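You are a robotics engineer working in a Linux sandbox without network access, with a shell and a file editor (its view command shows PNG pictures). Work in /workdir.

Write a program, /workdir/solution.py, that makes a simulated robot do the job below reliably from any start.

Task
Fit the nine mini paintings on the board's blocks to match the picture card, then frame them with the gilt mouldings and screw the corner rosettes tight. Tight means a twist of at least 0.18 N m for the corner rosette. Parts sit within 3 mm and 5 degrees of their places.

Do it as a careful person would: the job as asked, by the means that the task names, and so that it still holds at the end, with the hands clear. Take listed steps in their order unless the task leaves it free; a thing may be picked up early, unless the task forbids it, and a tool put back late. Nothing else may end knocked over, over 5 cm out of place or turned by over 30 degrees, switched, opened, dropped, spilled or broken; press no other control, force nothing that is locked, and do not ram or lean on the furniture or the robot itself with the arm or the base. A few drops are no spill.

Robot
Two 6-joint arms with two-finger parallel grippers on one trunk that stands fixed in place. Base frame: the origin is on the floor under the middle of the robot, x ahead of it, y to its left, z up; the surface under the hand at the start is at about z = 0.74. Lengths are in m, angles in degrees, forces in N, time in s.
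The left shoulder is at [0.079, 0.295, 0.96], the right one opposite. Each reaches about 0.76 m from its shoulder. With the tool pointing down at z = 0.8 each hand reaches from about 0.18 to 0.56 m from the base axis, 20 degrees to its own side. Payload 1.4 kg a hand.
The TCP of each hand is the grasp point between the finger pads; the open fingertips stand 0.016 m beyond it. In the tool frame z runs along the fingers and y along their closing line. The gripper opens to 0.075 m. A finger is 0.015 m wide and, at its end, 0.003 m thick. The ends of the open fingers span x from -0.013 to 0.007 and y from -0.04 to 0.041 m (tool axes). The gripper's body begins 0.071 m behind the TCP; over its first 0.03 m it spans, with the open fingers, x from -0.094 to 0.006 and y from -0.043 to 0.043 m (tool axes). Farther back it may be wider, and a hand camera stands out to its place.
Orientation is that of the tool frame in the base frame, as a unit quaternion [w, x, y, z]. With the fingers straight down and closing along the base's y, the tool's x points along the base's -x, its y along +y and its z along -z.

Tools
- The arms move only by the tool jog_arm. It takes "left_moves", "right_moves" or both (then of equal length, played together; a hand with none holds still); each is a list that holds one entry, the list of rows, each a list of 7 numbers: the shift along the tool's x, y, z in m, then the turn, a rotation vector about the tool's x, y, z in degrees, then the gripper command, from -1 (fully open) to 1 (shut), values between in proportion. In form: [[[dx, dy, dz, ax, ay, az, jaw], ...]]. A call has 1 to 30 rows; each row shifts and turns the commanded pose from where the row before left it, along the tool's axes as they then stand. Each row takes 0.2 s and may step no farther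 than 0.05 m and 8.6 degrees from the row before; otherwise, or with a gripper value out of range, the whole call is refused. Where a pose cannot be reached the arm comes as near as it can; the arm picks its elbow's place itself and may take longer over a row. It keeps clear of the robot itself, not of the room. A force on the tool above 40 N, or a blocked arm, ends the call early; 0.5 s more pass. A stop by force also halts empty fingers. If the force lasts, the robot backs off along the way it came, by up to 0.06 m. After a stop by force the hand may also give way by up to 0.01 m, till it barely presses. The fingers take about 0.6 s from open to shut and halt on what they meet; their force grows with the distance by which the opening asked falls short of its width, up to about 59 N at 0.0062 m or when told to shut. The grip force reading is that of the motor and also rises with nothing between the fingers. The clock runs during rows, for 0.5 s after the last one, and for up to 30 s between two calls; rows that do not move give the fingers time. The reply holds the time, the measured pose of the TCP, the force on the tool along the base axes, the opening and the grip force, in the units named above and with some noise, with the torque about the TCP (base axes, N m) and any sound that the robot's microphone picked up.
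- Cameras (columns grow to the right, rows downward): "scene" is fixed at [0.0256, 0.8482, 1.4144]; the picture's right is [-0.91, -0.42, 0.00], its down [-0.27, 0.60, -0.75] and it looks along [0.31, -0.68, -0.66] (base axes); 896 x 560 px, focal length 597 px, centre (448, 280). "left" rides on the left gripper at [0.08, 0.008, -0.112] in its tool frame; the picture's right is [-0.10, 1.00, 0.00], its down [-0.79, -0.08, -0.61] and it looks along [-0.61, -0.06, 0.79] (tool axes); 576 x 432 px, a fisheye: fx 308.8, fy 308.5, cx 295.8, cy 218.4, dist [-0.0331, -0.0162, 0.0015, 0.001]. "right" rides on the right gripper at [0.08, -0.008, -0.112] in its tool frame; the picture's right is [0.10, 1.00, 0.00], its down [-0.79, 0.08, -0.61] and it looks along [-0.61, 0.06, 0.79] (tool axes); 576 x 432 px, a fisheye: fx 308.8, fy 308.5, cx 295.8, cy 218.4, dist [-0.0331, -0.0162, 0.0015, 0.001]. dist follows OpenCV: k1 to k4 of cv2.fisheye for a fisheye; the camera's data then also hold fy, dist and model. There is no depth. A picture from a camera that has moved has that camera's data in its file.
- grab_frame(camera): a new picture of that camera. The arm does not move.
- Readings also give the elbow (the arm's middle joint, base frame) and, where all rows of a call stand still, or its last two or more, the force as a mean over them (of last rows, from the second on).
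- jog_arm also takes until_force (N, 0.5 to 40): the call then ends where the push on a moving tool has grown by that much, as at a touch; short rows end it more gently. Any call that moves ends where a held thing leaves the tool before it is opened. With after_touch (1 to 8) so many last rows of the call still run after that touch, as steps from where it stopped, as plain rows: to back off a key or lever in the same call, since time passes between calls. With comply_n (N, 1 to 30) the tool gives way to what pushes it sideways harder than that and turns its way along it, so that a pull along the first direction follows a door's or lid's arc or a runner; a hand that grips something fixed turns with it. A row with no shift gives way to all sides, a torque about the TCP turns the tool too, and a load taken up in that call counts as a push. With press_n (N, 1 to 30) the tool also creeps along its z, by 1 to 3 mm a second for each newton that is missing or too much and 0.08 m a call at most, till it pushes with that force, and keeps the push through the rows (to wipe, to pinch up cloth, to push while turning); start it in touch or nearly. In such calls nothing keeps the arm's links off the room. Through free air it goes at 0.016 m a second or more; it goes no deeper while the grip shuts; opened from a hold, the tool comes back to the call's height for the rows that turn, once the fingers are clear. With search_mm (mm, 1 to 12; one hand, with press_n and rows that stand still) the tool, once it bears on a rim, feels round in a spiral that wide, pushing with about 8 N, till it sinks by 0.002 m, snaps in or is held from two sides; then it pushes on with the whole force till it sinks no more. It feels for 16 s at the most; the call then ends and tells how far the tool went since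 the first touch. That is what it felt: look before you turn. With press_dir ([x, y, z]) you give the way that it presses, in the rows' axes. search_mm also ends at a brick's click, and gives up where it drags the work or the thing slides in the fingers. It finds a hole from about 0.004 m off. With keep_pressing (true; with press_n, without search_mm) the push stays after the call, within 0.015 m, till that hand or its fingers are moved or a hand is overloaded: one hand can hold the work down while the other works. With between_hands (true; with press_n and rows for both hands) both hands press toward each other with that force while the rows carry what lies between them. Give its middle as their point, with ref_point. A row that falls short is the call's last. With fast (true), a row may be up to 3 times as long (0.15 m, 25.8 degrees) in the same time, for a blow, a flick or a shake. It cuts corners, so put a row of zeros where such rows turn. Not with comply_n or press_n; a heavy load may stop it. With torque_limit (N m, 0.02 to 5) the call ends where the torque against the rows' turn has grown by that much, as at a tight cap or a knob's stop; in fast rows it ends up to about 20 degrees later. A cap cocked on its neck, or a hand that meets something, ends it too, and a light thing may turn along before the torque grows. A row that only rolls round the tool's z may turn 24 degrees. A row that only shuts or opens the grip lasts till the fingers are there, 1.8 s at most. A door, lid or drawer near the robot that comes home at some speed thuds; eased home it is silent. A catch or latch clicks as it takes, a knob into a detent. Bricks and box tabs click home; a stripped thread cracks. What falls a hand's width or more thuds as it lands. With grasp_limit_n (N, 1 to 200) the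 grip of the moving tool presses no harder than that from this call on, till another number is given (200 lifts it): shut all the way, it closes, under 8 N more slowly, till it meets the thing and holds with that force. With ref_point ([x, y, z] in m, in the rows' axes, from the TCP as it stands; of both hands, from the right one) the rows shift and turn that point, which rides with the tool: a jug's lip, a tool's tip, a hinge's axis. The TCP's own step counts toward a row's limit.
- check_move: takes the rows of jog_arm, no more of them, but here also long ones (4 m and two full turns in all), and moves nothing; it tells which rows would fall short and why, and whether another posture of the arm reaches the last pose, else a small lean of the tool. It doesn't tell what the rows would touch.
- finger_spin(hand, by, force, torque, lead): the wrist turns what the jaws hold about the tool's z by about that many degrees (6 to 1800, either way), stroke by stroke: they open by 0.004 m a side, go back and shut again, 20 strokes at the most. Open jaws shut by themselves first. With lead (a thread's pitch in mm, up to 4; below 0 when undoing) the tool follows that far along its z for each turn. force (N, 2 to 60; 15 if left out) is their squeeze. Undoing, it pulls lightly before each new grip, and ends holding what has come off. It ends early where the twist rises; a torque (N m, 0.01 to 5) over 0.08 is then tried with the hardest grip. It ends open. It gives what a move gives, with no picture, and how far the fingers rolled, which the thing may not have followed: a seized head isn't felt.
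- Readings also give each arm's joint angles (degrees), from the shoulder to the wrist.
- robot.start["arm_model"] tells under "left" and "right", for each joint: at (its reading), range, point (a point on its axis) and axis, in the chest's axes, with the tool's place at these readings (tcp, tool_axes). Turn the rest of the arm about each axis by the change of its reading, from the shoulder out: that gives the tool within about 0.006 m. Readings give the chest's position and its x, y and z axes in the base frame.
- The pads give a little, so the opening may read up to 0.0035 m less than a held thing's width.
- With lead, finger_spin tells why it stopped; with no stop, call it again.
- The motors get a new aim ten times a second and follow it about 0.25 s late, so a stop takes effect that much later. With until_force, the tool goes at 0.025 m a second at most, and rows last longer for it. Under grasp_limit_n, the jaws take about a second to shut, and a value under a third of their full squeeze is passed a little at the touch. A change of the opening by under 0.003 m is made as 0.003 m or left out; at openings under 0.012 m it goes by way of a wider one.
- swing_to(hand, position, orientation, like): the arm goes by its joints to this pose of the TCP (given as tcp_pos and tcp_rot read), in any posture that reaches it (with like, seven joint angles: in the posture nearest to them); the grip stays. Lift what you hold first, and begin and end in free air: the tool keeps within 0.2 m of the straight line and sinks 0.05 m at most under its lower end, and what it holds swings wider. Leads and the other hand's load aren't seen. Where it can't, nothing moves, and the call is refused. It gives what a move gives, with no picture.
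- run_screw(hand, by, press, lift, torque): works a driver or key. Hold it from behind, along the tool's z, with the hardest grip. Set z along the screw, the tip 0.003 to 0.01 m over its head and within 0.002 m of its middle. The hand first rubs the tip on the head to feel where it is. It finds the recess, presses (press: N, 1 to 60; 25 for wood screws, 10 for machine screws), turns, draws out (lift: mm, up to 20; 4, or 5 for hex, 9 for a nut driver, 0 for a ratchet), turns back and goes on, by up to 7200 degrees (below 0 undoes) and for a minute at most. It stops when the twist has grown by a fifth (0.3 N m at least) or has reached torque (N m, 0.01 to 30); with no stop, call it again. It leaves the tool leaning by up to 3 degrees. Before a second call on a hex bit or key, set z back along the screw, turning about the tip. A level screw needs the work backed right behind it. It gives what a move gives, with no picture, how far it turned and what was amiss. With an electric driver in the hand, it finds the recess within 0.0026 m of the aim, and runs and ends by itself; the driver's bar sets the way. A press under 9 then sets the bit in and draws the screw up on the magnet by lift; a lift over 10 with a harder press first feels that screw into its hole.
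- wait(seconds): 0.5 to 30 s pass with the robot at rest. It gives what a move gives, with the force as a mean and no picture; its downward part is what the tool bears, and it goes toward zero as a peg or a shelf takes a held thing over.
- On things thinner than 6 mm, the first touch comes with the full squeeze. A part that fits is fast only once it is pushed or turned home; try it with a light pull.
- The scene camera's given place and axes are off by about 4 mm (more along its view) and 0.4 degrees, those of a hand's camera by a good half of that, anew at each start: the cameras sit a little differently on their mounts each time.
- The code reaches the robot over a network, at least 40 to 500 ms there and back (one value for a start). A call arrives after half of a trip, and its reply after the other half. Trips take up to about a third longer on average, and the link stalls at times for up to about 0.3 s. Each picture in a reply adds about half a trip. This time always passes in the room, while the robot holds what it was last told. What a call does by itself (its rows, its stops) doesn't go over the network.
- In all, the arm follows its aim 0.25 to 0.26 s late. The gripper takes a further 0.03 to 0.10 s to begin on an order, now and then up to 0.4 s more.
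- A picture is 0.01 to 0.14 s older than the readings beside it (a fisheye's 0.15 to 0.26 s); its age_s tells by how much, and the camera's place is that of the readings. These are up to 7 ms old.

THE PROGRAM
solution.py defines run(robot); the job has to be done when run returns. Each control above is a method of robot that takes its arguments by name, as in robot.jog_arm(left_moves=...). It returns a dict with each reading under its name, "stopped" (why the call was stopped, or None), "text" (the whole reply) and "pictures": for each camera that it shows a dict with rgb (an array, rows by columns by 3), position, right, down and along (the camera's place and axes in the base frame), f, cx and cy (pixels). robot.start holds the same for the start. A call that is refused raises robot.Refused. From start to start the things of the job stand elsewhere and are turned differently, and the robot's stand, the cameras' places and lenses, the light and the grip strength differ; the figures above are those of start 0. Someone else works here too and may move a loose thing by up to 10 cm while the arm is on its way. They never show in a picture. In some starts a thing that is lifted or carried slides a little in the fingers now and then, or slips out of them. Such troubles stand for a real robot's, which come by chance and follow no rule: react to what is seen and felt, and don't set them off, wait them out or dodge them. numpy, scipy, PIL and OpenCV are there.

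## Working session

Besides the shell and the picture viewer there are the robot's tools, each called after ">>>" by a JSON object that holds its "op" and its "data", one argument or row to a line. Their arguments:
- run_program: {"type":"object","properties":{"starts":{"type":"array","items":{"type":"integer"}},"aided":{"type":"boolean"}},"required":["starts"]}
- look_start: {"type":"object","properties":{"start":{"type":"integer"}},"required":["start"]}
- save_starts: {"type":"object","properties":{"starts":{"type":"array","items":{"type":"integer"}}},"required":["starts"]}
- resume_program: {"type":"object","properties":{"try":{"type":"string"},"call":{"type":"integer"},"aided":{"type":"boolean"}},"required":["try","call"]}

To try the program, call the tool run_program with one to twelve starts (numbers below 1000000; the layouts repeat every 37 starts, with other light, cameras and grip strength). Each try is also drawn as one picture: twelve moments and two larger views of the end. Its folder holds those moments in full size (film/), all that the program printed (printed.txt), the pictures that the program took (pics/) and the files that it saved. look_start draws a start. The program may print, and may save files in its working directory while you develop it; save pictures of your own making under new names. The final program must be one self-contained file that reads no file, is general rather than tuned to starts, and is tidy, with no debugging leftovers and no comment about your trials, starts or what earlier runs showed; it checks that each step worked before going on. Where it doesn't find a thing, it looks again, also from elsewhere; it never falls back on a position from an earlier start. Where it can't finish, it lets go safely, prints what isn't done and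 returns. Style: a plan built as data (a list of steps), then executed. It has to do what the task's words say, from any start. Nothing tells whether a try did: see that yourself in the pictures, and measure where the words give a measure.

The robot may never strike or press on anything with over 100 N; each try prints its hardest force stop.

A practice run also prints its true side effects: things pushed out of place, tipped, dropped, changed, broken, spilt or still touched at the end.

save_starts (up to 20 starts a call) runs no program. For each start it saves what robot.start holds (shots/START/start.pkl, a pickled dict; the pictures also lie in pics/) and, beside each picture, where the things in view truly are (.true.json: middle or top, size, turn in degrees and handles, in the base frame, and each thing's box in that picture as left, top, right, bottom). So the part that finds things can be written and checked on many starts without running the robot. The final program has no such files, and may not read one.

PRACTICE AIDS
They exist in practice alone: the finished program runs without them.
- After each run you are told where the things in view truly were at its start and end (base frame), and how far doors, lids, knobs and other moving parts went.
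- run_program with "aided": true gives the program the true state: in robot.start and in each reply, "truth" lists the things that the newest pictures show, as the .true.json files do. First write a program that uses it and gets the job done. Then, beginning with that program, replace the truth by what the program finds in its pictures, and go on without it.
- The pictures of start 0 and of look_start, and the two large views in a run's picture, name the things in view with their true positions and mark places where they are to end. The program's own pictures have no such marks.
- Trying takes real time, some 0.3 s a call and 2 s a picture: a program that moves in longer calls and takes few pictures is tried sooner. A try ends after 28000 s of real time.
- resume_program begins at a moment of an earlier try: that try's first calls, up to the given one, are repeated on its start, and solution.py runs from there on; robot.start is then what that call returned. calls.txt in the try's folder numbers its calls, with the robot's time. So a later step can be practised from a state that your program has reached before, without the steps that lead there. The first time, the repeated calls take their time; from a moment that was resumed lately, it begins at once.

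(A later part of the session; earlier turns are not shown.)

```bash
cd /workdir; cat src/h_job.py
```

```text
# ------------------------------------------------------------------------------------------ job

# Hand poses of the left arm (x, y, z, heading, tilt); the right arm mirrors them.
SURVEY = [(0.42, 0.50, 0.98, 90, 0), (0.44, 0.32, 0.98, 90, 0), (0.42, 0.40, 0.98, 0, 25), (0.30, 0.40, 0.98, 0, 0),
          (0.44, 0.28, 0.98, -90, 0), (0.32, 0.12, 0.98, 0, 0), (0.40, 0.10, 0.98, 0, 20), (0.36, 0.10, 1.0, 0, 45),
          (0.48, 0.12, 0.98, 0, 45)]
PARKED = (0.2, 0.47, 0.98, 45, 0)
MOST_TOUCHES, MOST_STROKES = 18, 18
SEEN_OFF = shift(0.9 * MM)  # a held rosette looks this much farther from the camera than its hole is
GRIP_HEIGHT = 0.0315  # of the fingertips on a started rosette, in the board's frame: any lower, they sweep the mouldings out
LIGHT_PULL = 3  # N
PLAY = 2 * MM  # left between mouldings and studs at first: a rosette that snaps onto its stud jolts the board
TWIST_RISE, TIGHT = 0.15, 0.38  # N m; TIGHT leaves room for the error of the reading


def mirrored(arm, x, y, z, heading, tilt):
    return stance(x, y * arm.side, z, heading * arm.side, tilt)


class Job:
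    """The robot's skills for this job."""

    def __init__(self, robot):
        self.robot, self.scene = robot, Scene()
        self.arms = [Arm(robot, "left"), Arm(robot, "right")]
        self.first_views = [View(arm, robot.start["pictures"][arm.name]) for arm in self.arms]
        self.random, self.doubt = np.random.default_rng(0), 0.0

    def room(self, without=None):
        return Room(self.scene, self.arms, without)

    def choose(self, efforts, otherwise):
        """The index of the least effort; the more often a step has failed, the more chance has a say."""
        if not np.isfinite(efforts).any():
            raise Setback(otherwise)
        return np.unravel_index((efforts + self.doubt * self.random.random(np.shape(efforts))).argmin(), np.shape(efforts))

    # ---- moving and looking

    def park(self, arm):
        if norm(place_of(arm.hand) - place_of(mirrored(arm, *PARKED))) > 0.04:
            arm.follow(self.room().way(arm, mirrored(arm, *PARKED)))

    def travel(self, arm, goal):
        self.park(self.arms[arm is self.arms[0]])
        if abs(arm.sag).max() > 1 * DEG:
            arm.reset_aim()
        arm.follow(self.room().way(arm, goal), rest=2)

    def look(self, arm):
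        if arm.joints[2] < STEADY_ELBOW + 20 * DEG:
            arm.pause(1)
        picture = self.robot.grab_frame(camera=arm.name)["pictures"][arm.name]
        arm.read_camera(picture)
        return View(arm, picture)

    def look_from(self, arm, hand):
        self.travel(arm, hand)
        return self.look(arm)

    def look_at(self, part):
        """Looks at a fitted part from where it shows well, and measures the board."""
        room, choices, efforts = self.room(), [], []
        for view in self.first_views:
            hands = room.viewpoints(view.arm, part.pose)
            if len(hands):
                choices += [(view.arm, hand) for hand in hands]
                efforts += list(room.view_efforts(view, hands, part))
        arm, hand = choices[self.choose(efforts, "there is nowhere to look from")[0]]
        arm.opening = FULLY_OPEN
        view = self.look_from(arm, hand)
        self.see_board(view)
        return view

    def nearest_arm(self, pose):
        return self.arms[int(pose[1, 3] < 0)]

    def get_to_know(self, arm):
        """Looks over an arm's side of the table and calibrates the arm. Returns its views and the board's pose."""
        arm.opening = FULLY_OPEN
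        views = [self.look_from(arm, mirrored(arm, *pose)) for pose in SURVEY]
        arm.fingertips = find_fingertips(views)
        board, sightings = search_bare_board(views)
        board, _ = calibrate(arm, sightings, board)
        board_views = [self.look_from(arm, hand) for hand in self.room().outlooks(arm, board, 7)]
        for _ in range(2):
            board, agreeing = recalibrate(arm, views + board_views, board)
        if agreeing < 7:
            raise Setback(f"the views of the {arm.name} hand do not agree")
        return views, board

    def survey(self):
        """Calibrates the arms, reads the card and finds the parts."""
        scene = self.scene
        views, boards = zip(*(self.get_to_know(arm) for arm in self.arms))
        scene.board = boards[1]
        if miss(*boards)[0] < 0.018:
            scene.board = boards[0] @ motion(step_of(inv(boards[0]) @ boards[1]) / 2)
            for arm, board in zip(self.arms, boards):
                arm.frame = scene.board @ inv(board) @ arm.frame
        scene.board_home = scene.board
        self.read_card([view for some in views for view in some[-2:]][::-1])
        views = views[0] + views[1]
        scene.set_table(views)
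        scene.working_pose = self.room().working_pose()
        scene.parts = scene.paintings + [Part(kind, shape) for kind, shape in [(MOULDING, MOULDING_SHAPE), (ROSETTE, ROSETTE_SHAPE)] * 4]
        scene.search_parts(views, scene.parts)

    def read_card(self, views):
        card = next((card for card in (sight_card(view, search_card(view)) for view in views) if card is not None), None)
        if card is None:
            raise Setback("the card is not in sight")
        self.scene.set_card(card)
        arm = self.nearest_arm(card)
        for aside in (0, 0.07, -0.07):
            if len(read_artworks(views, card)) < len(CELLS):
                hand = stance(min(card[0, 3] - 0.2, 0.5), card[1, 3] + aside, 1.03, 0, 45)
                views.append(self.look_from(arm, shift(min(arm.solve(hand)[1] - 0.02, 0)) @ hand))
        arts = read_artworks(views, card)
        if len(arts) < len(CELLS):
            raise Setback("the card's picture is not seen whole")
        self.scene.paintings = [Part(PAINTING, painting_shape(art)) for art in arts]

    def find(self, part):
        """Looks for a part around where it was last, and then all over the table. If it stands on edge, it is tipped over."""
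        tour = [(arm, mirrored(arm, *pose)) for arm in self.arms[::1 if part.kind is PAINTING else -1] for pose in SURVEY]
        for near in (self.scene.board, part.last_known):
            if near is not None:
                arm = self.nearest_arm(near)
                tour = [(arm, hand) for hand in self.room().outlooks(arm, near, 3)] + tour
        views = []
        for arm, hand in tour:
            arm.opening = FULLY_OPEN
            views.append(self.look_from(arm, hand))
            self.scene.review(views[-1])
            if part.pose is not None:
                return
        if (standing := self.scene.search_standing(views)) is not None:
            part.lose(standing)
            self.tip_over(standing @ HEADINGS[::len(HEADINGS) // 2])
        if part.pose is None:
            raise Setback(f"a {part.kind.name} is not to be found")

    def see_board(self, view, within=np.inf):
        """Measures the board in a view; it has to lie within some distance of where it was."""
        before = self.scene.board
        if not (self.scene.sight_board(view) or self.scene.search_board(view)):
            raise Setback("the board is not where it was")
        if miss(self.scene.board, before)[0] > within:
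            raise Setback("the board has been moved")

    # ---- carrying

    def lower(self, arm, hand, within):
        """Lowers the hand gently to a pose. Returns whether it came near enough in height."""
        for extra in (0, 3 * MM):
            arm.go(shift(z=-extra) @ hand, stride=5 * MM, rest=2, free=False)
            if miss(arm.hand, hand)[1] < within:
                return True
        return False

    def descend(self, arm, hand, locate):
        """Goes down to a hand pose; on the way, locate(view) tells that pose anew."""
        hand = locate(self.look_from(arm, shift(z=HOVER) @ hand))
        arm.go(shift(z=0.02) @ hand, stride=0.015)
        arm.settle(shift(z=0.02) @ hand, 1.5 * MM)
        hand = locate(self.look(arm))
        arm.settle(shift(z=0.02) @ hand, 1.5 * MM)
        if not self.lower(arm, hand, (4 + 2 * min(self.doubt, 1)) * MM):
            raise Setback("the fingers met something")
        arm.settle(hand, 1.2 * MM)

    def grasp(self, arm, hand, width, locate):
        arm.opening = width + 0.014
        self.descend(arm, hand, locate)
        arm.grip(0)
        if abs(arm.gap - width + 1 * MM) > 2.5 * MM:
            raise Setback("the fingers did not close on the part")

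    def see_part(self, view, part):
        """Measures a loose part anew, and searches the view for it if it has been moved."""
        guess = part.pose
        flat = guess[2, 3] < TABLE + 6 * MM and lean_of(guess) < 3 * DEG
        found = self.scene.sight(view, part, levelled(guess) if flat else guess, 7 * MM, 3 * MM, (1 if flat else 3) * DEG)
        if found:
            part.pose = levelled(found.pose) if flat else found.pose
        else:
            part.lose()
            self.scene.review(view)
        if part.pose is not None and part.kind is ROSETTE:
            part.pose = part.pose @ turn(Z, yaw_of(guess) - yaw_of(part.pose))
        if part.pose is None or miss(part.pose, guess)[0] > 0.02 or miss(part.pose, guess)[2] > 12 * DEG:
            raise Setback(f"the {part.kind.name} is not where it was")

    def take(self, hop):
        """Grasps a part and lifts it. A rosette that lies face down is pinched high, so that it can pivot."""
        arm, part, width = hop.arm, hop.part, hop.part.kind.width
        grasp = shift(z=5 * MM * (part.face_down and part.kind is ROSETTE)) @ hop.grasp

        def locate(view):
            self.see_part(view, part)
            hand, room = part.pose @ grasp, self.room(part)
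            if not arm.reaches(hand, -3 * MM):
                raise Setback(f"the {part.kind.name} lies out of this grasp's reach")
            arm.opening = width + next((play for play in (0.014, 0.009)
                                        if not room.meets(apply(hand, hand_cloud(width + play + 2 * MM)), 0)), 0.006)
            return hand

        part.pose = part.pose @ turn(Z, yaw_of(hop.source) - yaw_of(part.pose))
        self.grasp(arm, hop.source @ grasp, width, locate)
        arm.held, arm.load = part, inv(arm.hand) @ part.pose
        part.lose()
        arm.go(shift(z=HOVER) @ arm.hand, stride=0.015, rest=2)
        self.see_load(self.look(arm))

    def see_load(self, view):
        """Measures how the part sits in the hand. Returns whether the picture shows that."""
        arm, part = view.arm, view.arm.held
        if arm.gap < part.kind.width - 5 * MM:
            raise Setback(f"the {part.kind.name} has slipped from the fingers")
        if part.kind is ROSETTE and self.scene.over_board(view.hand):
            found = fit_held(view, GEM, arm.load, 1.5 * MM, 1e-5, 1e-4)
        else:
            found = track_held(view, part.kind, part.shape, arm.load)
        seen = found.support > (0.8 if part.kind is MOULDING else 0.65)
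        if seen:
            arm.load = inv(view.hand) @ found.pose
        return seen

    def let_go(self, arm, aside=np.eye(4)):
        """Opens the fingers a little and lifts the hand off the part, with some shift aside."""
        part = arm.held
        part.pose, arm.held = arm.hand @ arm.load, None
        arm.go(arm.hand, free=False)
        arm.grip(part.kind.width + 7 * MM)
        arm.go(aside @ shift(z=0.015) @ arm.hand, stride=5 * MM, rest=0, free=False)
        arm.go(shift(z=HOVER - 0.01) @ arm.hand, stride=0.015, rest=2)

    def lay_down(self, arm, spot):
        self.see_load(self.look_from(arm, shift(z=HOVER) @ spot @ inv(arm.load)))
        hand = spot @ inv(arm.load)
        arm.go(shift(z=0.015) @ hand, stride=0.015)
        if not self.lower(arm, shift(z=-2 * MM) @ hand, 7 * MM):
            raise Setback("the spot on the table is not free")
        self.let_go(arm)

    def set_down(self, arm):
        """Lowers the held part straight down till it rests on something, and lets go."""
        part, lowest = arm.held, apply(arm.hand @ arm.load, arm.held.shape[0].hull)[:, Z].min()
        with suppress(Setback):
            arm.go(shift(z=TABLE - lowest) @ arm.hand, stride=5 * MM, rest=2, free=False)
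        self.let_go(arm)
        part.lose()

    def push(self, part, contact, length):
        """Pushes a part along the table with the shut fingers, from a contact on its rim."""
        before, run = part.pose, shift(np.array([-RUN_UP, length]))
        index, grasp = self.choose(self.room(part).efforts(FINGER, contact @ run).sum(0), f"the {part.kind.name} lies out of reach")
        arm, grasp, contact = self.arms[index], FINGER.grasps[grasp], inv(levelled(before)) @ contact

        def locate(view):
            self.see_part(view, part)
            return shift(z=0.015) @ levelled(part.pose) @ contact @ run[0] @ grasp

        arm.opening = 0
        self.descend(arm, shift(z=0.015) @ levelled(before) @ contact @ run[0] @ grasp, locate)
        start, end = levelled(part.pose) @ contact @ run @ grasp
        part.lose(end)
        arm.go(start, end, stride=5 * MM, rest=2, free=False)
        self.look_around(arm)

    def look_around(self, arm):
        """Lifts the empty hand and looks where things have got to."""
        arm.go(shift(z=0.03) @ arm.hand, stride=0.01, free=False)
        arm.opening, hands = FULLY_OPEN, self.room().viewpoints(arm, arm.hand)
        efforts = norm(arm.solve(hands)[0] - arm.joints, axis=1) + 3 * lean_of(hands)
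        self.scene.review(self.look_from(arm, hands[self.choose(efforts, "there is nowhere to look from")]))

    def tip_over(self, spots):
        """Sweeps the shut fingers through one of these poses, along its x, above what lies flat."""
        runs = spots[:, None] @ shift(np.array([-0.035, 0.035]), 0, 0.019)
        way, index, grasp = self.choose([self.room().efforts(FINGER, run).sum(0) for run in runs], "a part stands out of reach")
        arm, (start, end) = self.arms[index], runs[way] @ FINGER.grasps[grasp]
        arm.opening = 0
        self.travel(arm, shift(z=HOVER) @ start)
        arm.go(start, end, stride=8 * MM, free=False)
        self.look_around(arm)

    def turn_over(self, part):
        """Stands a part on its edge and draws it on over that edge, while it pivots in a light grip."""
        def spots_in(room):
            spots, efforts = room.spots(part, near, self.random, widened(room.charts[0], 0.03))
            efforts = efforts.reshape(*efforts.shape[:2], -1, len(TILTS))
            efforts = efforts + efforts[..., -1:] + np.where(np.equal(TILTS, TILTS[0]), 0, np.inf)
            return spots, efforts.reshape(*efforts.shape[:2], -1)

        near, width = part.pose, part.kind.width
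        hop = self.fetch([part], spots_in)
        arm, spot = hop.arm, levelled(hop.target @ hop.grasp)
        x, z = np.array([(0.6, 0.6, -0.2), (0.5, 0.5, 0.35)]) * width + np.array([(20, 0, -10), (10, -10, -8)]) * MM
        start, *path = spot @ stance(x, 0, z, 0, TILTS[-1])
        self.travel(arm, shift(z=0.02) @ start)
< truncated lines 303-389 >
...me(part):
            part.place = None
            self.put_aside(part)

    # ---- the board

    def board_is_at(self, pose, within, within_angle):
        aside, _, angle = miss(self.scene.board, pose)
        return aside < within and angle < within_angle

    def board_suits(self):
        if self.scene.fitted():
            return np.isfinite(self.room().work_effort(self.scene.board, PLACES))
        return self.board_is_at(self.scene.working_pose, 8 * MM, 3 * DEG)

    def board_is_back(self):
        return self.board_is_at(self.scene.board_home, 0.04, 24 * DEG)

    def return_board(self):
        """Slides the board back to near where it stood."""
        scene, off = self.scene, inv(self.scene.board_home) @ self.scene.board
        scene.part_at(PAINTING_PLACES[4]).checked = False
        self.slide_board(scene.board_home @ upright(*0.02 * unit(place_of(off)[:2]), 0, np.clip(yaw_of(off), -15 * DEG, 15 * DEG)), 0.01)

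    def pull_board(self):
        """Slides the board within reach, after clearing its way."""
        scene = self.scene
        path = widened(paint(blank(), apply(np.array([scene.board, scene.working_pose]), BOARD[0].hull).reshape(-1, 3), 1), 8 * MM)
        for part in scene.loose():
            if part.pose is not None and at(path, part.hull).any():
                self.put_aside(part, widened(path, 0.015))
        self.slide_board(scene.working_pose, 4 * MM)

    def slide_board(self, goal, within):
        """Slides the board by its middle, with the fingers closing along the way if they can."""
        scene = self.scene
        handle = MIDDLE_PAINTING if scene.part_at(PAINTING_PLACES[4]) else MIDDLE_BLOCK
        efforts = self.room().efforts(handle, scene.board[None], fingers=False)[0]
        efforts += abs((scene.board @ handle.grasps)[:, :3, X] @ unit(place_of(goal) - place_of(scene.board)))
        efforts += self.room().efforts(handle, goal[None], fingers=False)[0]
        index, grasp = self.choose(efforts, "the board is out of reach")
        arm, grasp = self.arms[index], handle.grasps[grasp]

        def locate(view):
            self.see_board(view, 0.02)
            return levelled(scene.board) @ grasp

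        self.grasp(arm, scene.board @ grasp, handle.width, locate)
        grasp = inv(levelled(scene.board)) @ arm.hand
        slack = np.clip(yaw_of(inv(scene.board) @ goal), -2 * DEG, 2 * DEG) * (handle is MIDDLE_PAINTING)
        arm.haul(goal @ turn(Z, slack) @ grasp, within)
        scene.set_board(levelled(arm.hand @ inv(grasp)))
        arm.grip(handle.width + 8 * MM)
        arm.go(shift(z=HOVER + 0.02) @ arm.hand, stride=0.01, rest=2)
        self.see_board(self.look(arm))
        if miss(scene.board, goal)[0] > within + 8 * MM:
            raise Setback("the board did not come along")

    # ---- fitting

    def bring(self, parts, place):
        """Brings one of these parts over its place. Returns the arm and the place, turned as the part will be."""
        hop = self.fetch(parts, lambda room: room.fitting(parts[0].kind, self.scene.board, place, FIRST_TURN))
        if hop.part.face_down:
            raise Setback(f"the {hop.part.kind.name} lies face down")
        place = place @ turn(Z, np.round(yaw_of(inv(self.scene.board @ place) @ hop.target) / (15 * DEG)) * 15 * DEG)
        self.travel(hop.arm, raised(self.scene.board @ place, TABLE + 0.055) @ inv(hop.arm.load))
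        self.see_work(hop.arm)
        return hop.arm, place

    def see_work(self, arm):
        """Measures the held part and the board in one picture. Returns the part's pose in the board's frame."""
        view, load = self.look(arm), arm.load
        self.see_load(view)
        self.see_board(view, 0.03)
        if lean_of(inv(load) @ arm.load) > 10 * DEG:
            raise Setback(f"the {arm.held.kind.name} has swung in the fingers")
        return inv(self.scene.board) @ view.hand @ arm.load

    def hand_for(self, arm, pose):
        """The hand's pose that puts the held part at a pose in the board's frame."""
        return self.scene.board @ pose @ inv(arm.load)

    def align(self, arm, pose, within):
        """Holds the part at a pose over the board, going by sight."""
        for _ in range(3):
            arm.go(self.hand_for(arm, pose), stride=0.01)
            arm.settle(self.hand_for(arm, pose), within)
            aside, above, angle = miss(self.see_work(arm), pose)
            if aside < 1.5 * within and abs(above) < 2.5 * MM and angle < 1.5 * DEG:
                return

    def steer(self, arm, pose, arrived, tries, firm=(1, 1, 0)):
        """Slides the held part toward a pose by sight. The aim leads it ever more against friction where it is
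        firm (1), gives way where it is soft (-1), and hunts about if that does not do. Returns whether it has arrived."""
        lead, firm, seen = np.zeros(3), np.array(firm), inv(self.scene.board) @ arm.hand @ arm.load
        for count in range(tries):
            error = place_of(inv(pose) @ seen)
            lead = np.clip(np.where(firm < 0, error, lead - firm * error * (count > 0)), -7 * MM, 7 * MM)
            hunt = self.random.normal(0, 1.2 * MM, 3) * abs(firm) * (count > 2)
            arm.go(self.hand_for(arm, pose @ shift(*lead + hunt)), stride=4 * MM, rest=2, free=False)
            seen = self.see_work(arm)
            if arrived(seen):
                return True
        return False

    def leave_fitted(self, arm, place, aside=np.eye(4)):
        """Lets go of a part and makes sure that it sits in its place."""
        part = arm.held
        self.let_go(arm, aside)
        part.place, part.pose = place, self.scene.board @ place
        view = self.look(arm)
        if not self.scene.sight_board(view) or part.kind is MOULDING or not self.scene.sits(view, part):
            self.check(part)

    def fit_painting(self, place):
        arm, _ = self.bring([part for part, its in zip(self.scene.paintings, PAINTING_PLACES) if its is place], place)
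        for _ in range(3):
            self.align(arm, shift(z=0.012) @ place, 0.8 * MM)
            if self.steer(arm, place, lambda seen: miss(seen, place)[1] < 4 * MM, 6):
                return self.leave_fitted(arm, place)
        raise Setback("the painting does not go onto its block")

    def lay_moulding(self, place):
        """Lowers a moulding beside its studs, slides it in till its mitres centre it, and sets it down with some play."""
        def gap(seen):
            return (inv(place) @ seen)[1, 3]

        arm, _ = self.bring(self.scene.loose(MOULDING), place)
        beside = np.clip(arm.solve(self.hand_for(arm, place))[1] - 0.01, 8 * MM, 0.016)
        outside = 0.03 if self.scene.rosettes_on(place) else beside
        self.align(arm, place @ shift(0, outside, 0.032), 1.5 * MM)
        for out in sorted({outside, beside}, reverse=True):
            self.align(arm, place @ shift(0, out, 4 * MM), 1 * MM)
        self.steer(arm, place @ shift(0, -1 * MM, 2 * MM), lambda seen: gap(seen) < 0.8 * MM, 5, (-1, 1, 0.5))
        self.steer(arm, place @ shift(0, PLAY, -3 * MM), lambda seen: abs(gap(seen) - PLAY) < 0.9 * MM, 5, (-1, 1, 0))
        if np.greater(miss(inv(self.scene.board) @ arm.hand @ arm.load, place)[:2], (0.012, 5 * MM)).any():
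            raise Setback("the moulding does not go between its studs")
        self.leave_fitted(arm, place, shift(*(self.scene.board @ place)[:3, Y] * -1.5 * MM))

    def touch(self, arm, pose):
        """Sets the held rosette down lightly at a pose over the board. Returns the height at which it stops."""
        hover = shift(z=5.5 * MM) @ pose
        arm.go(shift(z=5 * MM) @ arm.hand, self.hand_for(arm, hover), stride=4 * MM)
        self.see_work(arm)
        arm.settle(self.hand_for(arm, hover), (1.2 * MM, 1.2 * MM, 3 * MM), 2)
        arm.go(self.hand_for(arm, shift(z=-4.5 * MM) @ pose), stride=3 * MM, rest=2, free=False)
        return (arm.hand @ arm.load)[2, 3] + FLEX * arm.force[Z]

    def is_fast(self, arm):
        """Pulls lightly at the held rosette. Returns whether its thread holds it."""
        start = arm.hand
        for rise in np.arange(2, 11, 2) * MM:
            arm.go(shift(z=rise) @ start, rest=2, free=False)
            if arm.force[Z] < -LIGHT_PULL or miss(arm.hand, start)[1] > 3 * MM:
                break
        return arm.force[Z] < -LIGHT_PULL

    def start_rosette(self, place):
        """Feels for the top of a stud, tries the rosette on it until it sinks lower than that, and turns it onto the thread."""
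        self.scene.doubt_all()
        arm, top = self.bring(self.scene.loose(ROSETTE), place)
        felt = np.mean([self.touch(arm, top @ shift(0, aside)) for aside in (-5 * MM, 5 * MM)])
        level, sight = (self.scene.board @ top)[2, 3], place_of(inv(arm.load) @ arm.mount())
        arm.load = arm.load @ shift(*(level - felt) * sight / sight[Z])
        for count in range(MOST_TOUCHES):
            aside = self.random.normal(0, min(count / 4, 1) * MM, 2)
            if self.touch(arm, top @ SEEN_OFF @ shift(*aside)) < level + 0.45 * SUNK:
                turned = top @ turn(Z, np.linspace(0, -FIRST_TURN, 13)) @ SEEN_OFF
                arm.go(*self.hand_for(arm, shift(z=-4.5 * MM) @ turned), rest=2, free=False)
                if self.is_fast(arm):
                    return self.leave_fitted(arm, place)
        raise Setback("the rosette does not go onto its stud")

    def resists(self, arm):
        """Turns the gripped rosette on in small steps, far enough for the fingers to settle between its lobes.
        Returns whether the twist shows it to be tight."""
        centre, twists = shift(*place_of(arm.hand)), []
        for hand in centre @ turn(Z, np.arange(-2, -41, -2) * DEG) @ inv(centre) @ arm.hand:
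            arm.go(hand, rest=3, free=False)
            twists.append(arm.torque[Z])
            if max(twists) > TIGHT or len(twists) > 4 and max(twists) < TWIST_RISE:
                break
        return max(twists) > TIGHT

    def stroke(self, arm, hands, gently):
        """Grips a started rosette and turns it along these hand poses. Returns whether it resists."""
        arm.settle(shift(z=0.012) @ hands[0], 4 * MM)
        if not self.lower(arm, hands[0], 6 * MM):
            raise Setback("the fingers met something")
        arm.settle(hands[0], (3 * MM, 3 * MM, 1.2 * MM), 6)
        arm.grip(0)
        if abs(arm.gap - ROSETTE.width + 1.5 * MM) > 2.5 * MM:
            raise Setback("the fingers did not close on the rosette")
        if miss(arm.hand, hands[0])[1] < -2 * MM:
            return False
        if not gently:
            with suppress(Setback):
                arm.go(*hands[1:], free=False, torque_limit=TWIST_RISE)
                return False
        return self.resists(arm)

    def tighten(self, place):
        """Screws a started rosette down, stroke by stroke, until it has resisted in two grips running."""
        scene, part = self.scene, self.scene.part_at(place)
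        scene.doubt_all()
        heading, index, grasp = self.choose(self.room(part).fitting(ROSETTE, scene.board, place)[1], "the rosette is out of reach")
        arm, over, resisted = self.arms[index], shift(z=0.012), False
        grasps = HEADINGS[heading] @ turn(Z, np.linspace(0, -STROKE, 25)) @ ROSETTE.grasps[grasp]
        arm.opening = ROSETTE.width + 0.02
        self.travel(arm, over @ scene.board @ place @ shift(z=0.01) @ grasps[0])
        for _ in range(MOST_STROKES):
            view = self.look(arm)
            self.see_board(view, 0.02)
            if not scene.sits(view, part):
                self.check(part)
                raise Setback("the rosette is not where the hand expects it")
            hands = levelled(scene.board @ shift(*place_of(inv(scene.board) @ part.pose)[:2], GRIP_HEIGHT - ROSETTE.depth)) @ grasps
            resists = self.stroke(arm, hands, gently=resisted)
            arm.go(arm.hand, free=False)
            arm.grip(ROSETTE.width + 0.02)
            if resists and resisted:
                part.tight = True
                return arm.go(shift(z=HOVER) @ arm.hand, stride=0.01, free=False)
            arm.go(over @ arm.hand, over @ hands[0], rest=2)
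            resisted = resists
        raise Setback("the rosette does not get tight")

    # ---- checking

    def nudge(self, part, along, play, run_up=0.03):
        """Pushes a moulding in from outside with the shut fingers, so far from its middle, and leaves it some play."""
        scene, outside, inside = self.scene, part.place @ shift(along, run_up), part.place @ shift(along, 0.012 + 2 * play)
        index, grasp = self.choose(self.room().efforts(NUDGE, (scene.board @ outside)[None])[0], "the moulding is out of reach")
        arm, grasp = self.arms[index], NUDGE.grasps[grasp]
        arm.opening = 0
        self.see_board(self.look_from(arm, shift(z=HOVER) @ scene.board @ outside @ grasp), 0.02)
        start = scene.board @ outside @ grasp
        if self.lower(arm, start, 4 * MM):
            arm.go(scene.board @ inside @ grasp, stride=3 * MM, rest=2, free=False)
        arm.go(start, shift(z=HOVER) @ start, stride=0.01, free=False)

    def is_home(self, part):
        """Looks, if need be from several sides, whether a part sits in its place. Unless a rosette clamps it, a moulding
        that has crept out is nudged back, and from farther off if its edge is not to be seen near its place."""
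        play, free = PLAY * bool(self.scene.loose(ROSETTE)), not self.scene.is_clamped(part)
        for count in range(7):
            view = self.look_at(part)
            if part.kind is not MOULDING:
                if self.scene.sits(view, part):
                    return True
            elif (gaps := self.scene.gaps(view, part)) is not None:
                out = gaps > (1 + 0.3 * count) * MM + 1.75 * play
                if free and out.any():
                    self.nudge(part, 0.6 * MOULDING_ENDS[out, X].mean(), play)
                    continue
                if np.hypot(gaps.mean(), free * np.ptp(gaps) / 2) < 2.7 * MM + 1.75 * play:
                    return True
            elif free and count == 1:
                self.nudge(part, 0, play, 0.045)
            self.doubt += 1
        return False

    def check(self, part):
        """A part that does not sit in its place counts as loose again; a moulding under rosettes only if it has fallen off the board."""
        scene, place = self.scene, part.place
        part.checked = self.is_home(part)
        if part.checked:
            return
        if part.kind is not MOULDING or not scene.rosettes_on(place):
            part.lose()
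        elif not scene.is_clamped(part) and scene.gaps(self.look_at(part), part) is None:
            part.lose()
            with suppress(Setback):
                self.find(part)
            if part.pose is None or scene.overlaps_board(part, part.pose):
                part.place, part.pose = place, scene.board @ place
        raise Setback(f"the {part.kind.name} does not sit in its place")
```

```bash
cd /workdir; sed -n 300,392p src/h_job.py; cat src/i_plan.py
```

```text
        x, z = np.array([(0.6, 0.6, -0.2), (0.5, 0.5, 0.35)]) * width + np.array([(20, 0, -10), (10, -10, -8)]) * MM
        start, *path = spot @ stance(x, 0, z, 0, TILTS[-1])
        self.travel(arm, shift(z=0.02) @ start)
        try:
            arm.grip(0, grasp_limit_n=5)
            arm.go(start, *path, stride=3 * MM, rest=2, free=False)
            arm.go(arm.hand, free=False)
        finally:
            arm.held = None
            part.lose(spot)
            arm.grip(FULLY_OPEN, grasp_limit_n=200)
        self.look_around(arm)
        if part.pose is None:
            self.tip_over(spot[None] @ shift(0.3 * width) @ turn(Z, np.pi))

    def fetch(self, parts, goals_in):
        """Takes the part that is easiest to bring to a goal. If need be, it pushes the part into the clear first,
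        or changes grasp or hand on the table. Returns the last hop, with the part in hand."""
        for count in range(7):
            hops = []
            for part in parts:
                if part.pose is None:
                    self.find(part)
                room = self.room(part)
                hops.append(room.next_hop(part, goals_in(room), room.spots(part, part.pose, self.random),
                                          lambda shape: self.doubt * self.random.random(shape)))
            hop = min(hops, key=lambda hop: hop.effort)
            part, room = hop.part, self.room(hop.part)
            taking = room.efforts(part.kind, turns_of(part.kind, levelled(part.pose))).min() + self.doubt * (count == 0)
            if taking > 3 and not self.scene.over_board(part.pose):
                contacts, efforts = room.pushes(part)
                if efforts.min() + 1.5 < taking:
                    length, contact = self.choose(efforts, "")
                    self.push(part, contacts[contact], PUSHES[length])
                    continue
            if np.isinf(hop.effort):
                raise Setback(f"no grasp leads the {part.kind.name} to its place")
            self.take(hop)
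            if hop.final:
                return hop
            self.lay_down(hop.arm, hop.target)
        raise Setback("the part does not get nearer to its place")

    def withdraw(self, arm):
        """Lifts a hand into free air, or, where the robot's body is in the way, up and away from that."""
        try:
            arm.go(raised(arm.hand, TABLE + 0.07), stride=0.015, free=False)
        except Setback:
            arm.go(shift(0.05, 0, 0.04) @ arm.hand, stride=0.1, free=False)
        arm.reset_aim()

    def recover(self, anywhere):
        """Brings the hands into free air and empties them: onto a free spot, or onto whatever is below."""
        for arm in self.arms:
            arm.pause(0.5)
            if arm.held and arm.gap < arm.held.kind.width - 5 * MM:
                arm.held.lose(arm.hand @ arm.load)
                arm.held = None
            if arm.held and arm.held.kind is ROSETTE and self.scene.over_board(arm.hand) and self.is_fast(arm):
                self.let_go(arm)
            if not arm.held and arm.opening < arm.gap - 2 * MM:
                arm.grip(arm.gap + 6 * MM)
            self.withdraw(arm)
            if arm.held:
                self.see_load(self.look(arm))
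                spots, _ = self.room().spots(arm.held, arm.hand, self.random)
                hands = spots @ inv(arm.load)
                efforts = self.room().hand_efforts(arm, hands, hand_cloud(arm.gap + 6 * MM))
                efforts += norm(arm.solve(hands)[0] - arm.joints, axis=1) / 2
                if np.isfinite(efforts.min()) and not anywhere:
                    self.lay_down(arm, spots[efforts.argmin()])
                else:
                    self.set_down(arm)

    def find_lost(self):
        self.find(next(part for part in self.scene.loose() if part.pose is None))

    def turn_face_up(self):
        self.turn_over(next(part for part in self.scene.loose() if part.face_down))

    def put_aside(self, part, keep_clear=0):
        near = part.pose
        hop = self.fetch([part], lambda room: room.spots(part, near, self.random, keep_clear))
        self.lay_down(hop.arm, hop.target)

    def clear_board(self):
        """Takes a stray part off the board, unless it proves to sit in its place."""
        part = self.scene.strays()[0]
        part.place = self.scene.place_near(part)
        if part.place is None or not self.is_home(part):
            part.place = None
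            self.put_aside(part)

# ----------------------------------------------------------------------------------------- plan

MOST_FAILURES = 8


@dataclass(eq=False)
class Step:
    """A step of the plan. Steps of one stage may be taken in any order; a step that comes undone is taken again.
    The job ends when a vital step has failed too often."""
    stage: int
    name: str
    action: object
    is_done: object
    vital: bool = True
    failures: int = 0


def make_plan(job):
    scene = job.scene

    def each(stage, name, places, action, is_done, vital=True):
        return [Step(stage, f"{name} {number}", partial(action, place), partial(is_done, place), vital)
                for number, place in enumerate(places, 1)]

    def check(place):
        job.check(scene.part_at(place))

    def has(quality):
        return lambda place: getattr(scene.part_at(place), quality, False)

    return [Step(0, "read the card and find the parts", job.survey, lambda: scene.parts),
            Step(1, "find lost parts", job.find_lost, lambda: all(part.pose is not None for part in scene.parts)),
            Step(2, "clear the board", job.clear_board, lambda: not scene.strays()),
            Step(3, "turn parts face up", job.turn_face_up, lambda: not any(part.face_down for part in scene.parts)),
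            Step(4, "bring the board within reach", job.pull_board, job.board_suits, vital=False),
            *each(5, "fit painting", PAINTING_PLACES, job.fit_painting, scene.part_at),
            *each(6, "lay moulding", MOULDING_PLACES, job.lay_moulding, scene.part_at),
            *each(7, "check moulding", MOULDING_PLACES, check, has("checked"), vital=False),
            *each(8, "start rosette", ROSETTE_PLACES, job.start_rosette, scene.part_at),
            *each(9, "tighten rosette", ROSETTE_PLACES, job.tighten, has("tight")),
            *each(10, "check painting", PAINTING_PLACES, check, has("checked"), vital=False),
            Step(11, "slide the board back", job.return_board, job.board_is_back, vital=False)]


def next_step(plan):
    """Of the earliest stage's steps that are still to do, the one that has failed least; or None."""
    for _, steps in groupby(plan, key=lambda step: step.stage):
        waiting = [step for step in steps if (step.vital or step.failures < MOST_FAILURES / 2) and not step.is_done()]
        if waiting:
            return min(waiting, key=lambda step: step.failures)
    return None


def attempt(job, name, action):
    """Returns whether an action went through."""
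    try:
        action()
        return True
    except (Setback, job.robot.Refused) as setback:
        print(f"{name}: {setback}")
        return False


def execute(job, plan):
    while (step := next_step(plan)) and step.failures < MOST_FAILURES:
        job.doubt = 0.5 * step.failures
        recoveries = (attempt(job, "recover", partial(job.recover, anywhere=count > 2)) for count in range(6))
        if not (attempt(job, step.name, step.action) or any(recoveries)):
            break
        step.failures += not step.is_done()


def run(robot):
    job = Job(robot)
    plan = make_plan(job)
    execute(job, plan)
    for arm in job.arms:
        attempt(job, "clear the hands", partial(job.park, arm))
    undone = [step.name for step in plan if not (job.scene.parts and step.is_done())]
    print("Not done: " + "; ".join(undone) if undone else "Done.")
```

```bash
cd /workdir; cat src/f_scene.py
```

```text
# ---------------------------------------------------------------------------------------- scene

GRAIN = 2 * MM
GRID_X, GRID_Y = np.meshgrid(np.arange(550) * GRAIN, np.arange(-450, 451) * GRAIN)


@dataclass(eq=False)
class Part:
    """A part, its pose while it lies at a known spot, and where it was last known to be.
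    Once it is fitted, its place is the pose in the board's frame where it belongs."""
    kind: Kind
    front: list
    pose: np.ndarray = None
    last_known: np.ndarray = None
    place: np.ndarray = None
    face_down: bool = False
    checked: bool = False
    tight: bool = False

    @property
    def shape(self):
        return BACKS[self.kind] if self.face_down else self.front

    @property
    def hull(self):
        return apply(self.pose, self.shape[0].hull)

    @property
    def looks(self):
        return self.shape if self.place is None else {MOULDING: LAID_MOULDING, ROSETTE: SET_ROSETTE}.get(self.kind, self.shape)

    def pattern(self):
        return Pattern(self.shape, 2 * MM if self.kind is ROSETTE else 2.5 * MM, 3)

    def lose(self, near=None):
        self.last_known, self.pose, self.place = self.pose if near is None else near, None, None
        self.checked = self.tight = False


def cells_of(points):
    """The columns and rows of the scene's maps at which points lie."""
    cells = np.round(points[..., :2] / GRAIN).astype(np.int32) + np.int32([0, len(GRID_X) // 2])
    return np.clip(cells, 0, np.int32(GRID_X.shape[::-1]) - 1)


def at(chart, points):
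    cells = cells_of(points)
    return chart[cells[..., 1], cells[..., 0]]


def blank():
    return np.zeros(GRID_X.shape, np.float32)


def paint(chart, points, value):
    return cv2.fillConvexPoly(chart, cv2.convexHull(cells_of(points)), float(value))


def widened(chart, by):
    size = 2 * round(by / GRAIN) + 1
    return cv2.dilate(chart, cv2.getStructuringElement(cv2.MORPH_ELLIPSE, (size, size)))


def blueness_in(view, height, clear):
    """A map of how blue a view shows the points at some height, and a map of where it shows them."""
    pixels, eye = view.pixels(np.dstack([GRID_X, GRID_Y, height + 0 * GRID_X])), place_of(view.camera)
    return (np.log(sample(view.rgb, pixels) + 8) @ np.float32([-1, 0, 1]),
            (sample(clear, pixels) > 0) & (np.hypot(GRID_X - eye[0], GRID_Y - eye[1]) < 0.6))


def search_card(view):
    """The rough pose of the framed picture on the card."""
    pattern = Pattern(CARD, 4 * MM, 3)
    planes = [upright(x, 0, TABLE, yaw * DEG - QUARTER) @ CARD_STAND for x in np.arange(0.5, 0.9, 0.025) for yaw in (-9, 0, 9)]
    return max((search(view, [pattern], plane, (0.45, 0.02), [0])[0] for plane in planes), key=lambda match: match[0])[2]


def sight_card(view, guess):
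    """The pose of the framed picture on the card near a guess, or None."""
    found = fit(view, CARD, guess, (6 * MM, 12 * MM, 4 * DEG, 2 * DEG))
    found = fit(view, CARD, found.pose, (3 * MM, 8 * MM, 2 * DEG, 1 * DEG))
    return found.pose if found.count > 200 and found.support > 0.8 else None


def read_artworks(views, card):
    """The card's nine artworks, each from the nearest view that shows it whole."""
    sightings, arts = [(view, sight_card(view, card)) for view in views], []
    for row, column in CELLS:
        tiles = [(view, pose @ shift(-column * TILE_PITCH, row * TILE_PITCH)) for view, pose in sightings if pose is not None]
        tiles.sort(key=lambda tile: norm(place_of(tile[0].camera) - place_of(tile[1])))
        faces = [view.flatten(tile, TILE_HALF, TILE_HALF / 20) for view, tile in tiles]
        arts += [rgb for rgb, usable in faces if usable.mean() > 0.98][:1]
    return arts


def fit_mitres(view, pose, spread, clear):
    """Fits only the ends of a moulding, which may lie farther along it by some spread."""
    return fit_within(view, MITRES, pose, np.diag([spread, 0.5 * MM, 1e-4, 1e-4, 1e-4, 1e-4]), clear)


def shows_face(view, part, pose):
    """Whether a part shows the side that it is taken to: a rosette its red gem or its dark hole, a painting its plain back."""
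    def colours(outline, height):
        points = apply(pose, np.c_[outline, [height] * len(outline)])
        return (sample(view.rgb, view.pixels(points)[None])[0] + 8)[view.shows(points) | ~view.shows(points).any()]
    if part.kind is not ROSETTE:
        return not part.face_down or (np.log(colours(np.vstack([disc(0.02, 24), disc(8 * MM, 8)]), 0.012)) @ OPPONENT)[:, 1:].std(0).max() < 0.04
    hole, gem, rim = (np.median(colours(disc(radius, 12), 0.012), 0) for radius in (1.5 * MM, 3.3 * MM, 0.011))
    is_red = gem[0] / rim[0] > 1.12 * gem[1] / rim[1]
    return not is_red and hole[0] < 0.72 * rim[0] if part.face_down else is_red


class Scene:
    """What is known of the table: where the card, the board and the parts are."""

    def __init__(self):
        self.board = self.board_home = self.working_pose = None
        self.paintings, self.parts = [], []
        self.off_table = blank()
        self.card_relief = np.float32(np.clip((GRID_X - 0.54) * np.tan(60 * DEG), 0, 0.29))  # until the card is found

    def loose(self, kind=None):
        return [part for part in self.parts if part.place is None and kind in (None, part.kind)]

    def strays(self):
        """The loose parts that lie on the board."""
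        return [part for part in self.loose() if part.pose is not None and self.over_board(part.pose)]

    def fitted(self, kind=None):
        return [part for part in self.parts if part.place is not None and kind in (None, part.kind)]

    def rosettes_on(self, place):
        """The rosettes that are fitted over the ends of a moulding's place."""
        return [part for part in self.fitted(ROSETTE) if miss(part.place, place)[0] < 0.15]

    def is_clamped(self, moulding):
        return any(rosette.tight for rosette in self.rosettes_on(moulding.place))

    def place_near(self, part):
        """The free place that a loose part has all but reached, or None."""
        for place in [PAINTING_PLACES[self.paintings.index(part)]] if part.kind is PAINTING else PLACES[part.kind]:
            aside, above, angle = miss(part.pose, self.board @ place)
            if not self.part_at(place) and aside < 0.014 and above < 5 * MM and (part.kind is ROSETTE or angle < 6 * DEG):
                return place
        return None

    def doubt_all(self):
        for part in self.parts:
            part.checked = False

    def part_at(self, place):
        return next((part for part in self.parts if part.place is place), None)

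    def set_card(self, card):
        foot = levelled(card @ shift(0, -0.154))
        across, behind, _ = np.moveaxis(apply(inv(foot), np.dstack([GRID_X, GRID_Y, 0 * GRID_X])), -1, 0)
        self.card_relief = np.float32(np.clip((behind + 0.008) * np.tan(60 * DEG), 0, 0.29) * (abs(across - 0.06) < 0.23))

    def set_board(self, board):
        """Takes in a new pose of the board; what lies on it has gone along."""
        for part in self.parts:
            if part.pose is not None and self.over_board(part.pose):
                part.pose = board @ inv(self.board) @ part.pose
        self.board = board

    def over_board(self, pose):
        return bool(BOARD[0].covers(place_of(inv(self.board) @ pose)[:2], 5 * MM))

    def overlaps_board(self, part, pose):
        return BOARD[0].covers(apply(inv(self.board) @ pose, part.shape[0].hull)[:, :2], -6 * MM).any()

    def set_table(self, views):
        """Finds the table's top: the patch around the board that has the colour next to the board."""
        blueness, shown = map(np.array, zip(*(blueness_in(view, TABLE, view.clear) for view in views)))
        count = shown.sum(0)
        blueness = (blueness * shown).sum(0) / (count + 1e-6)
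        board = paint(blank(), apply(self.board, BOARD[0].hull), 1)
        usual = np.median(blueness[(widened(board, 0.06) > widened(board, 0.02)) & (count > 0)])
        blue = cv2.morphologyEx(np.uint8((blueness > usual - 0.18) & (count > 0)), cv2.MORPH_OPEN, np.ones((9, 9)))
        _, patches = cv2.connectedComponents(blue | np.uint8(widened(board, 0.03)))
        top = (patches == at(patches, place_of(self.board))) & (blue > 0)
        top &= GRID_X > np.median(top.argmax(1)[top.any(1)]) * GRAIN - 4 * MM
        self.off_table = cv2.fillConvexPoly(blank() + 1, cv2.convexHull(np.int32(np.argwhere(top)[:, ::-1])), 0)

    def search_standing(self, views):
        """Where most views show something unknown standing on the table (x across it), or None."""
        open_table, votes, count = widened(self.off_table + self.card_relief, 0.01) == 0, blank(), blank()
        for view in views:
            blueness, shown = blueness_in(view, TABLE + 0.012, self.unhidden(view, None, True))
            shown &= open_table
            if shown.any():
                votes += shown & (blueness < np.median(blueness[shown]) - 0.3)
                count += shown
        _, patches = cv2.connectedComponents(np.uint8((votes >= 3) & (votes > 0.7 * count)))
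        sizes = np.bincount(patches.ravel())
        sizes[patches[widened(np.float32(~open_table), GRAIN) > 0]] = 0
        if sizes.max() < 20:
            return None
        points = np.dstack([GRID_X, GRID_Y])[patches == sizes.argmax()]
        across = np.linalg.eigh(np.cov(points.T))[1][:, 0]
        return upright(*points.mean(0), TABLE, np.arctan2(*across[::-1]))

    def relief(self, without=None):
        """A map of how high things stand over the table."""
        bodies = [] if self.board is None else [apply(self.board, prism.hull) for prism in BOARD + STUDS]
        bodies += [part.hull for part in self.parts if part is not without and part.pose is not None]
        heights = blank()
        for points in sorted(bodies, key=lambda points: points[:, 2].max()):
            paint(heights, points, points[:, 2].max() - TABLE)
        return np.maximum(heights, self.card_relief)

    def unhidden(self, view, without=None, beside_board=False):
        """The usable pixels of a view, less those that other loose parts or rosettes, the hand's load and perhaps the board cover."""
        hulls = [part.hull for part in self.parts if part is not without and part.pose is not None
                 and (part.place is None or part.kind is ROSETTE or beside_board)]
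        if view.arm.held not in (None, without):
            hulls.append(apply(view.hand @ view.arm.load, view.arm.held.shape[0].hull))
        return view.without(hulls + [apply(self.board, BOARD[0].hull)] * beside_board)

    def shape_of(self, parts):
        """Some fitted parts as one shape, in the board's frame."""
        return [prism.moved(levelled(inv(self.board) @ part.pose)) for part in parts for prism in part.looks]

    def sight_board(self, view, spread=3 * MM, guess=None):
        """Measures the board anew in a view; loose mouldings guide the fit only roughly. The fewer edges
        agree, the more a painting's face has to bear it out. Returns whether that worked."""
        guess = self.board if guess is None else guess
        guess, clear = upright(*place_of(guess)[:2], TABLE, yaw_of(guess)), self.unhidden(view)
        shape, height, lean = BOARD + self.shape_of(self.fitted()), 2 * MM, 0.4 * DEG
        firm = shape
        if self.fitted(MOULDING):
            firm, height, lean = self.shape_of(self.fitted(PAINTING)), 0.4 * MM, 0.12 * DEG
        found = fit(view, shape, guess, (spread, height, lean, spread * 5), clear)
        found = fit(view, firm, found.pose, (1.2 * MM, height, lean, 0.4 * DEG), clear)
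        faces = [likeness(view, found.pose @ part.place, [part.front[0].colour])[0, 0] for part in self.fitted(PAINTING)]
        good = found.count >= 60 and found.support > (0.6 if not any(faces) else 0.4 if max(faces) > 0.75 else 0.75)
        if good:
            self.set_board(found.pose)
        return good

    def search_board(self, view):
        """Searches a view for the board around its last place. Returns whether it was found."""
        pattern = Pattern(BOARD + self.shape_of(self.fitted()), 3 * MM, 4)
        score, _, pose = search(view, [pattern], self.board @ shift(z=BLOCK_TOP), (0.14, 0.14), np.arange(-40, 41, 4) * DEG)[0]
        return score > 0.25 and self.sight_board(view, 5 * MM, pose @ shift(z=-BLOCK_TOP))

    def sight(self, view, part, guess, spread=5 * MM, height=1.5 * MM, lean=0.3 * DEG):
        """Measures a part near a guess. Returns its fit if the picture bears it out, else None."""
        clear = self.unhidden(view, part, not self.over_board(guess))
        twist = 1e-4 if part.kind is ROSETTE else spread / norm(part.shape[0].outline[0])
        rough = fit(view, part.shape, guess, (spread, height, lean, twist), clear).pose
        if part.kind is MOULDING:
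            rough = max((fit_mitres(view, rough @ shift(along), 8 * MM, clear) for along in (0, -0.02, 0.02)), key=lambda found: found.count).pose
        found = fit(view, part.shape, rough, (1.5 * MM, height, lean, min(twist, 1 * DEG)), clear)
        return found if found.count >= 30 and found.support >= 0.65 and found.pose[2, 3] > TABLE - 0.011 else None

    def sits(self, view, part):
        """Whether a view shows a fitted painting on its block, or a rosette on its stud."""
        place = self.board @ part.place
        if part.kind is PAINTING:
            found = self.sight(view, part, place, 2 * MM, 2 * MM, 1.5 * DEG)
            good = found and self.recognise(view, found) is part and np.less(miss(found.pose, place), (2.2 * MM, 4 * MM, 3 * DEG)).all()
        else:
            spread = np.diag([1 * MM, 1 * MM, 4 * MM, 1e-3, 1e-3, 1e-3])
            found = fit_within(view, GEM, place @ shift(z=-5 * MM), spread, view.clear)
            aside, above, _ = miss(found.pose, place)
            good = found.support > 0.65 and shows_face(view, part, found.pose) and aside < 2.5 * MM and above < 2 * MM
        if good:
            part.pose = found.pose
        return bool(good)

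    def gaps(self, view, part):
        """How far outward of its place each end of a laid moulding lies, or None. It goes by
        the paintings and by the edge that the moulding turns away from the camera."""
        clear = view.without([rosette.hull for rosette in self.fitted(ROSETTE)])
        board = fit(view, self.shape_of(self.fitted(PAINTING)), self.board, (1.5 * MM, 1.5 * MM, 0.3 * DEG, 0.5 * DEG), clear).pose
        place = board @ part.place
        edge = INNER_EDGE if place_of(inv(place) @ view.camera)[Y] > 0 else OUTER_EDGE
        found = fit(view, edge, place, (3 * MM, 1e-5, 1e-5, 1.2 * DEG), clear)
        if found.count < 35 or found.support < 0.7:
            return None
        part.pose = self.board @ inv(board) @ found.pose
        return apply(inv(place) @ found.pose, MOULDING_ENDS)[:, Y]

    def recognise(self, view, found):
        """Which painting a fit shows, or None. It turns the fit upright."""
        scores = likeness(view, found.pose, [painting.front[0].colour for painting in self.paintings])
        index, quarters = np.unravel_index(scores.argmax(), scores.shape)
        found.pose = found.pose @ turn(Z, quarters * QUARTER)
        return self.paintings[index] if scores.max() > 0.6 else None

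    def identify(self, view, part, guess, height, lean):
        """Like sight, but it also makes sure which painting it is, and which way round and up a part lies."""
        turns = {PAINTING: range(0, 90, 15), MOULDING: (0, 180), ROSETTE: (0,)}[part.kind]
        fits = [self.sight(view, part, guess @ turn(Z, angle * DEG), 4 * MM, height, lean) for angle in turns]
        fits = [found for found in fits if found and shows_face(view, part, found.pose)]
        if part.kind is MOULDING:
            clear = self.unhidden(view, part, not self.over_board(guess))
            fits = [fit_mitres(view, found.pose, 1 * MM, clear) for found in fits]
            fits = [found for found in fits if found.count >= 12 and found.support > 0.6]
        found = max(fits, key=lambda found: found.count, default=None)
        if found and part.kind is PAINTING and self.recognise(view, found) is not (None if part.face_down else part):
            return None
        return found

    def search_parts(self, views, parts, anyhow=False):
        """Searches views for parts that lie flat on the table, or anyhow on top of something."""
        level, height, lean = (TABLE + 0.015, 8 * MM, 8 * DEG) if anyhow else (TABLE, 1.5 * MM, 0.3 * DEG)
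        for kind, least in product((PAINTING, MOULDING, ROSETTE), (0.55, 0.3)):
            for view in views:
                wanted = [part for part in parts if part.kind is kind and part.pose is None]
                models = wanted if kind is PAINTING else wanted[:1]
                middle = place_of(view.camera) - 0.5 * (view.camera[2, 3] - TABLE) * view.hand[:3, 2] / view.hand[2, 2]
                matches = search(view, [model.pattern() for model in models], shift(*middle[:2], level + 0.01), (0.26, 0.26),
                                 np.multiply(kind.yaws, DEG), 1 if kind is PAINTING else 6, self.unhidden(view)) if models else []
                for score, index, pose in matches:
                    part = wanted[index] if kind is PAINTING else next((part for part in wanted if part.pose is None), None)
                    if part and score > least and not self.taken(pose, kind) and (anyhow or not self.over_board(pose)):
                        found = self.identify(view, part, pose @ shift(z=-0.01), height, lean)
                        if found and not self.taken(found.pose, kind) and (anyhow or not self.overlaps_board(part, found.pose)):
                            part.pose = found.pose
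                            self.refine(views, part, height, lean)

    def review(self, view):
        """Measures the board and the loose parts that should be in plain sight, and searches for those that are gone."""
        if view.shows(place_of(self.board)[None]).all() and view.steepness(self.board) > 0.5:
            self.sight_board(view, 6 * MM)
        for part in self.loose():
            if part.pose is not None and view.shows(part.hull).all() and view.steepness(part.pose) > 0.5:
                found = self.sight(view, part, part.pose, 4 * MM, 2 * MM, 1 * DEG)
                if found:
                    part.pose = found.pose
                else:
                    part.lose()
        for face_down, anyhow in product((False, True), repeat=2):
            lost = [part for part in self.loose() if part.pose is None and (part.kind in BACKS or not face_down)]
            for part in lost:
                part.face_down = face_down
            self.search_parts([view], lost, anyhow)

    def refine(self, views, part, height, lean):
        """Measures a part again in the view that shows it best."""
        def worth(view):
            return view.shows(part.hull).mean() ** 3 * view.steepness(part.pose) / norm(place_of(view.camera) - place_of(part.pose))
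        found = self.identify(max(views, key=worth), part, part.pose, height, lean)
        if found:
            part.pose = found.pose

    def taken(self, pose, kind):
        """Whether this spot is off the table, or the card, another loose part or a fitted part of this kind is there."""
        return at(self.card_relief + self.off_table, place_of(pose)) > 0.02 or any(
            part.shape[0].covers(place_of(inv(part.pose) @ pose)[:2], 4 * MM)
            for part in self.parts if part.pose is not None and (part.place is None or part.kind is kind))
```

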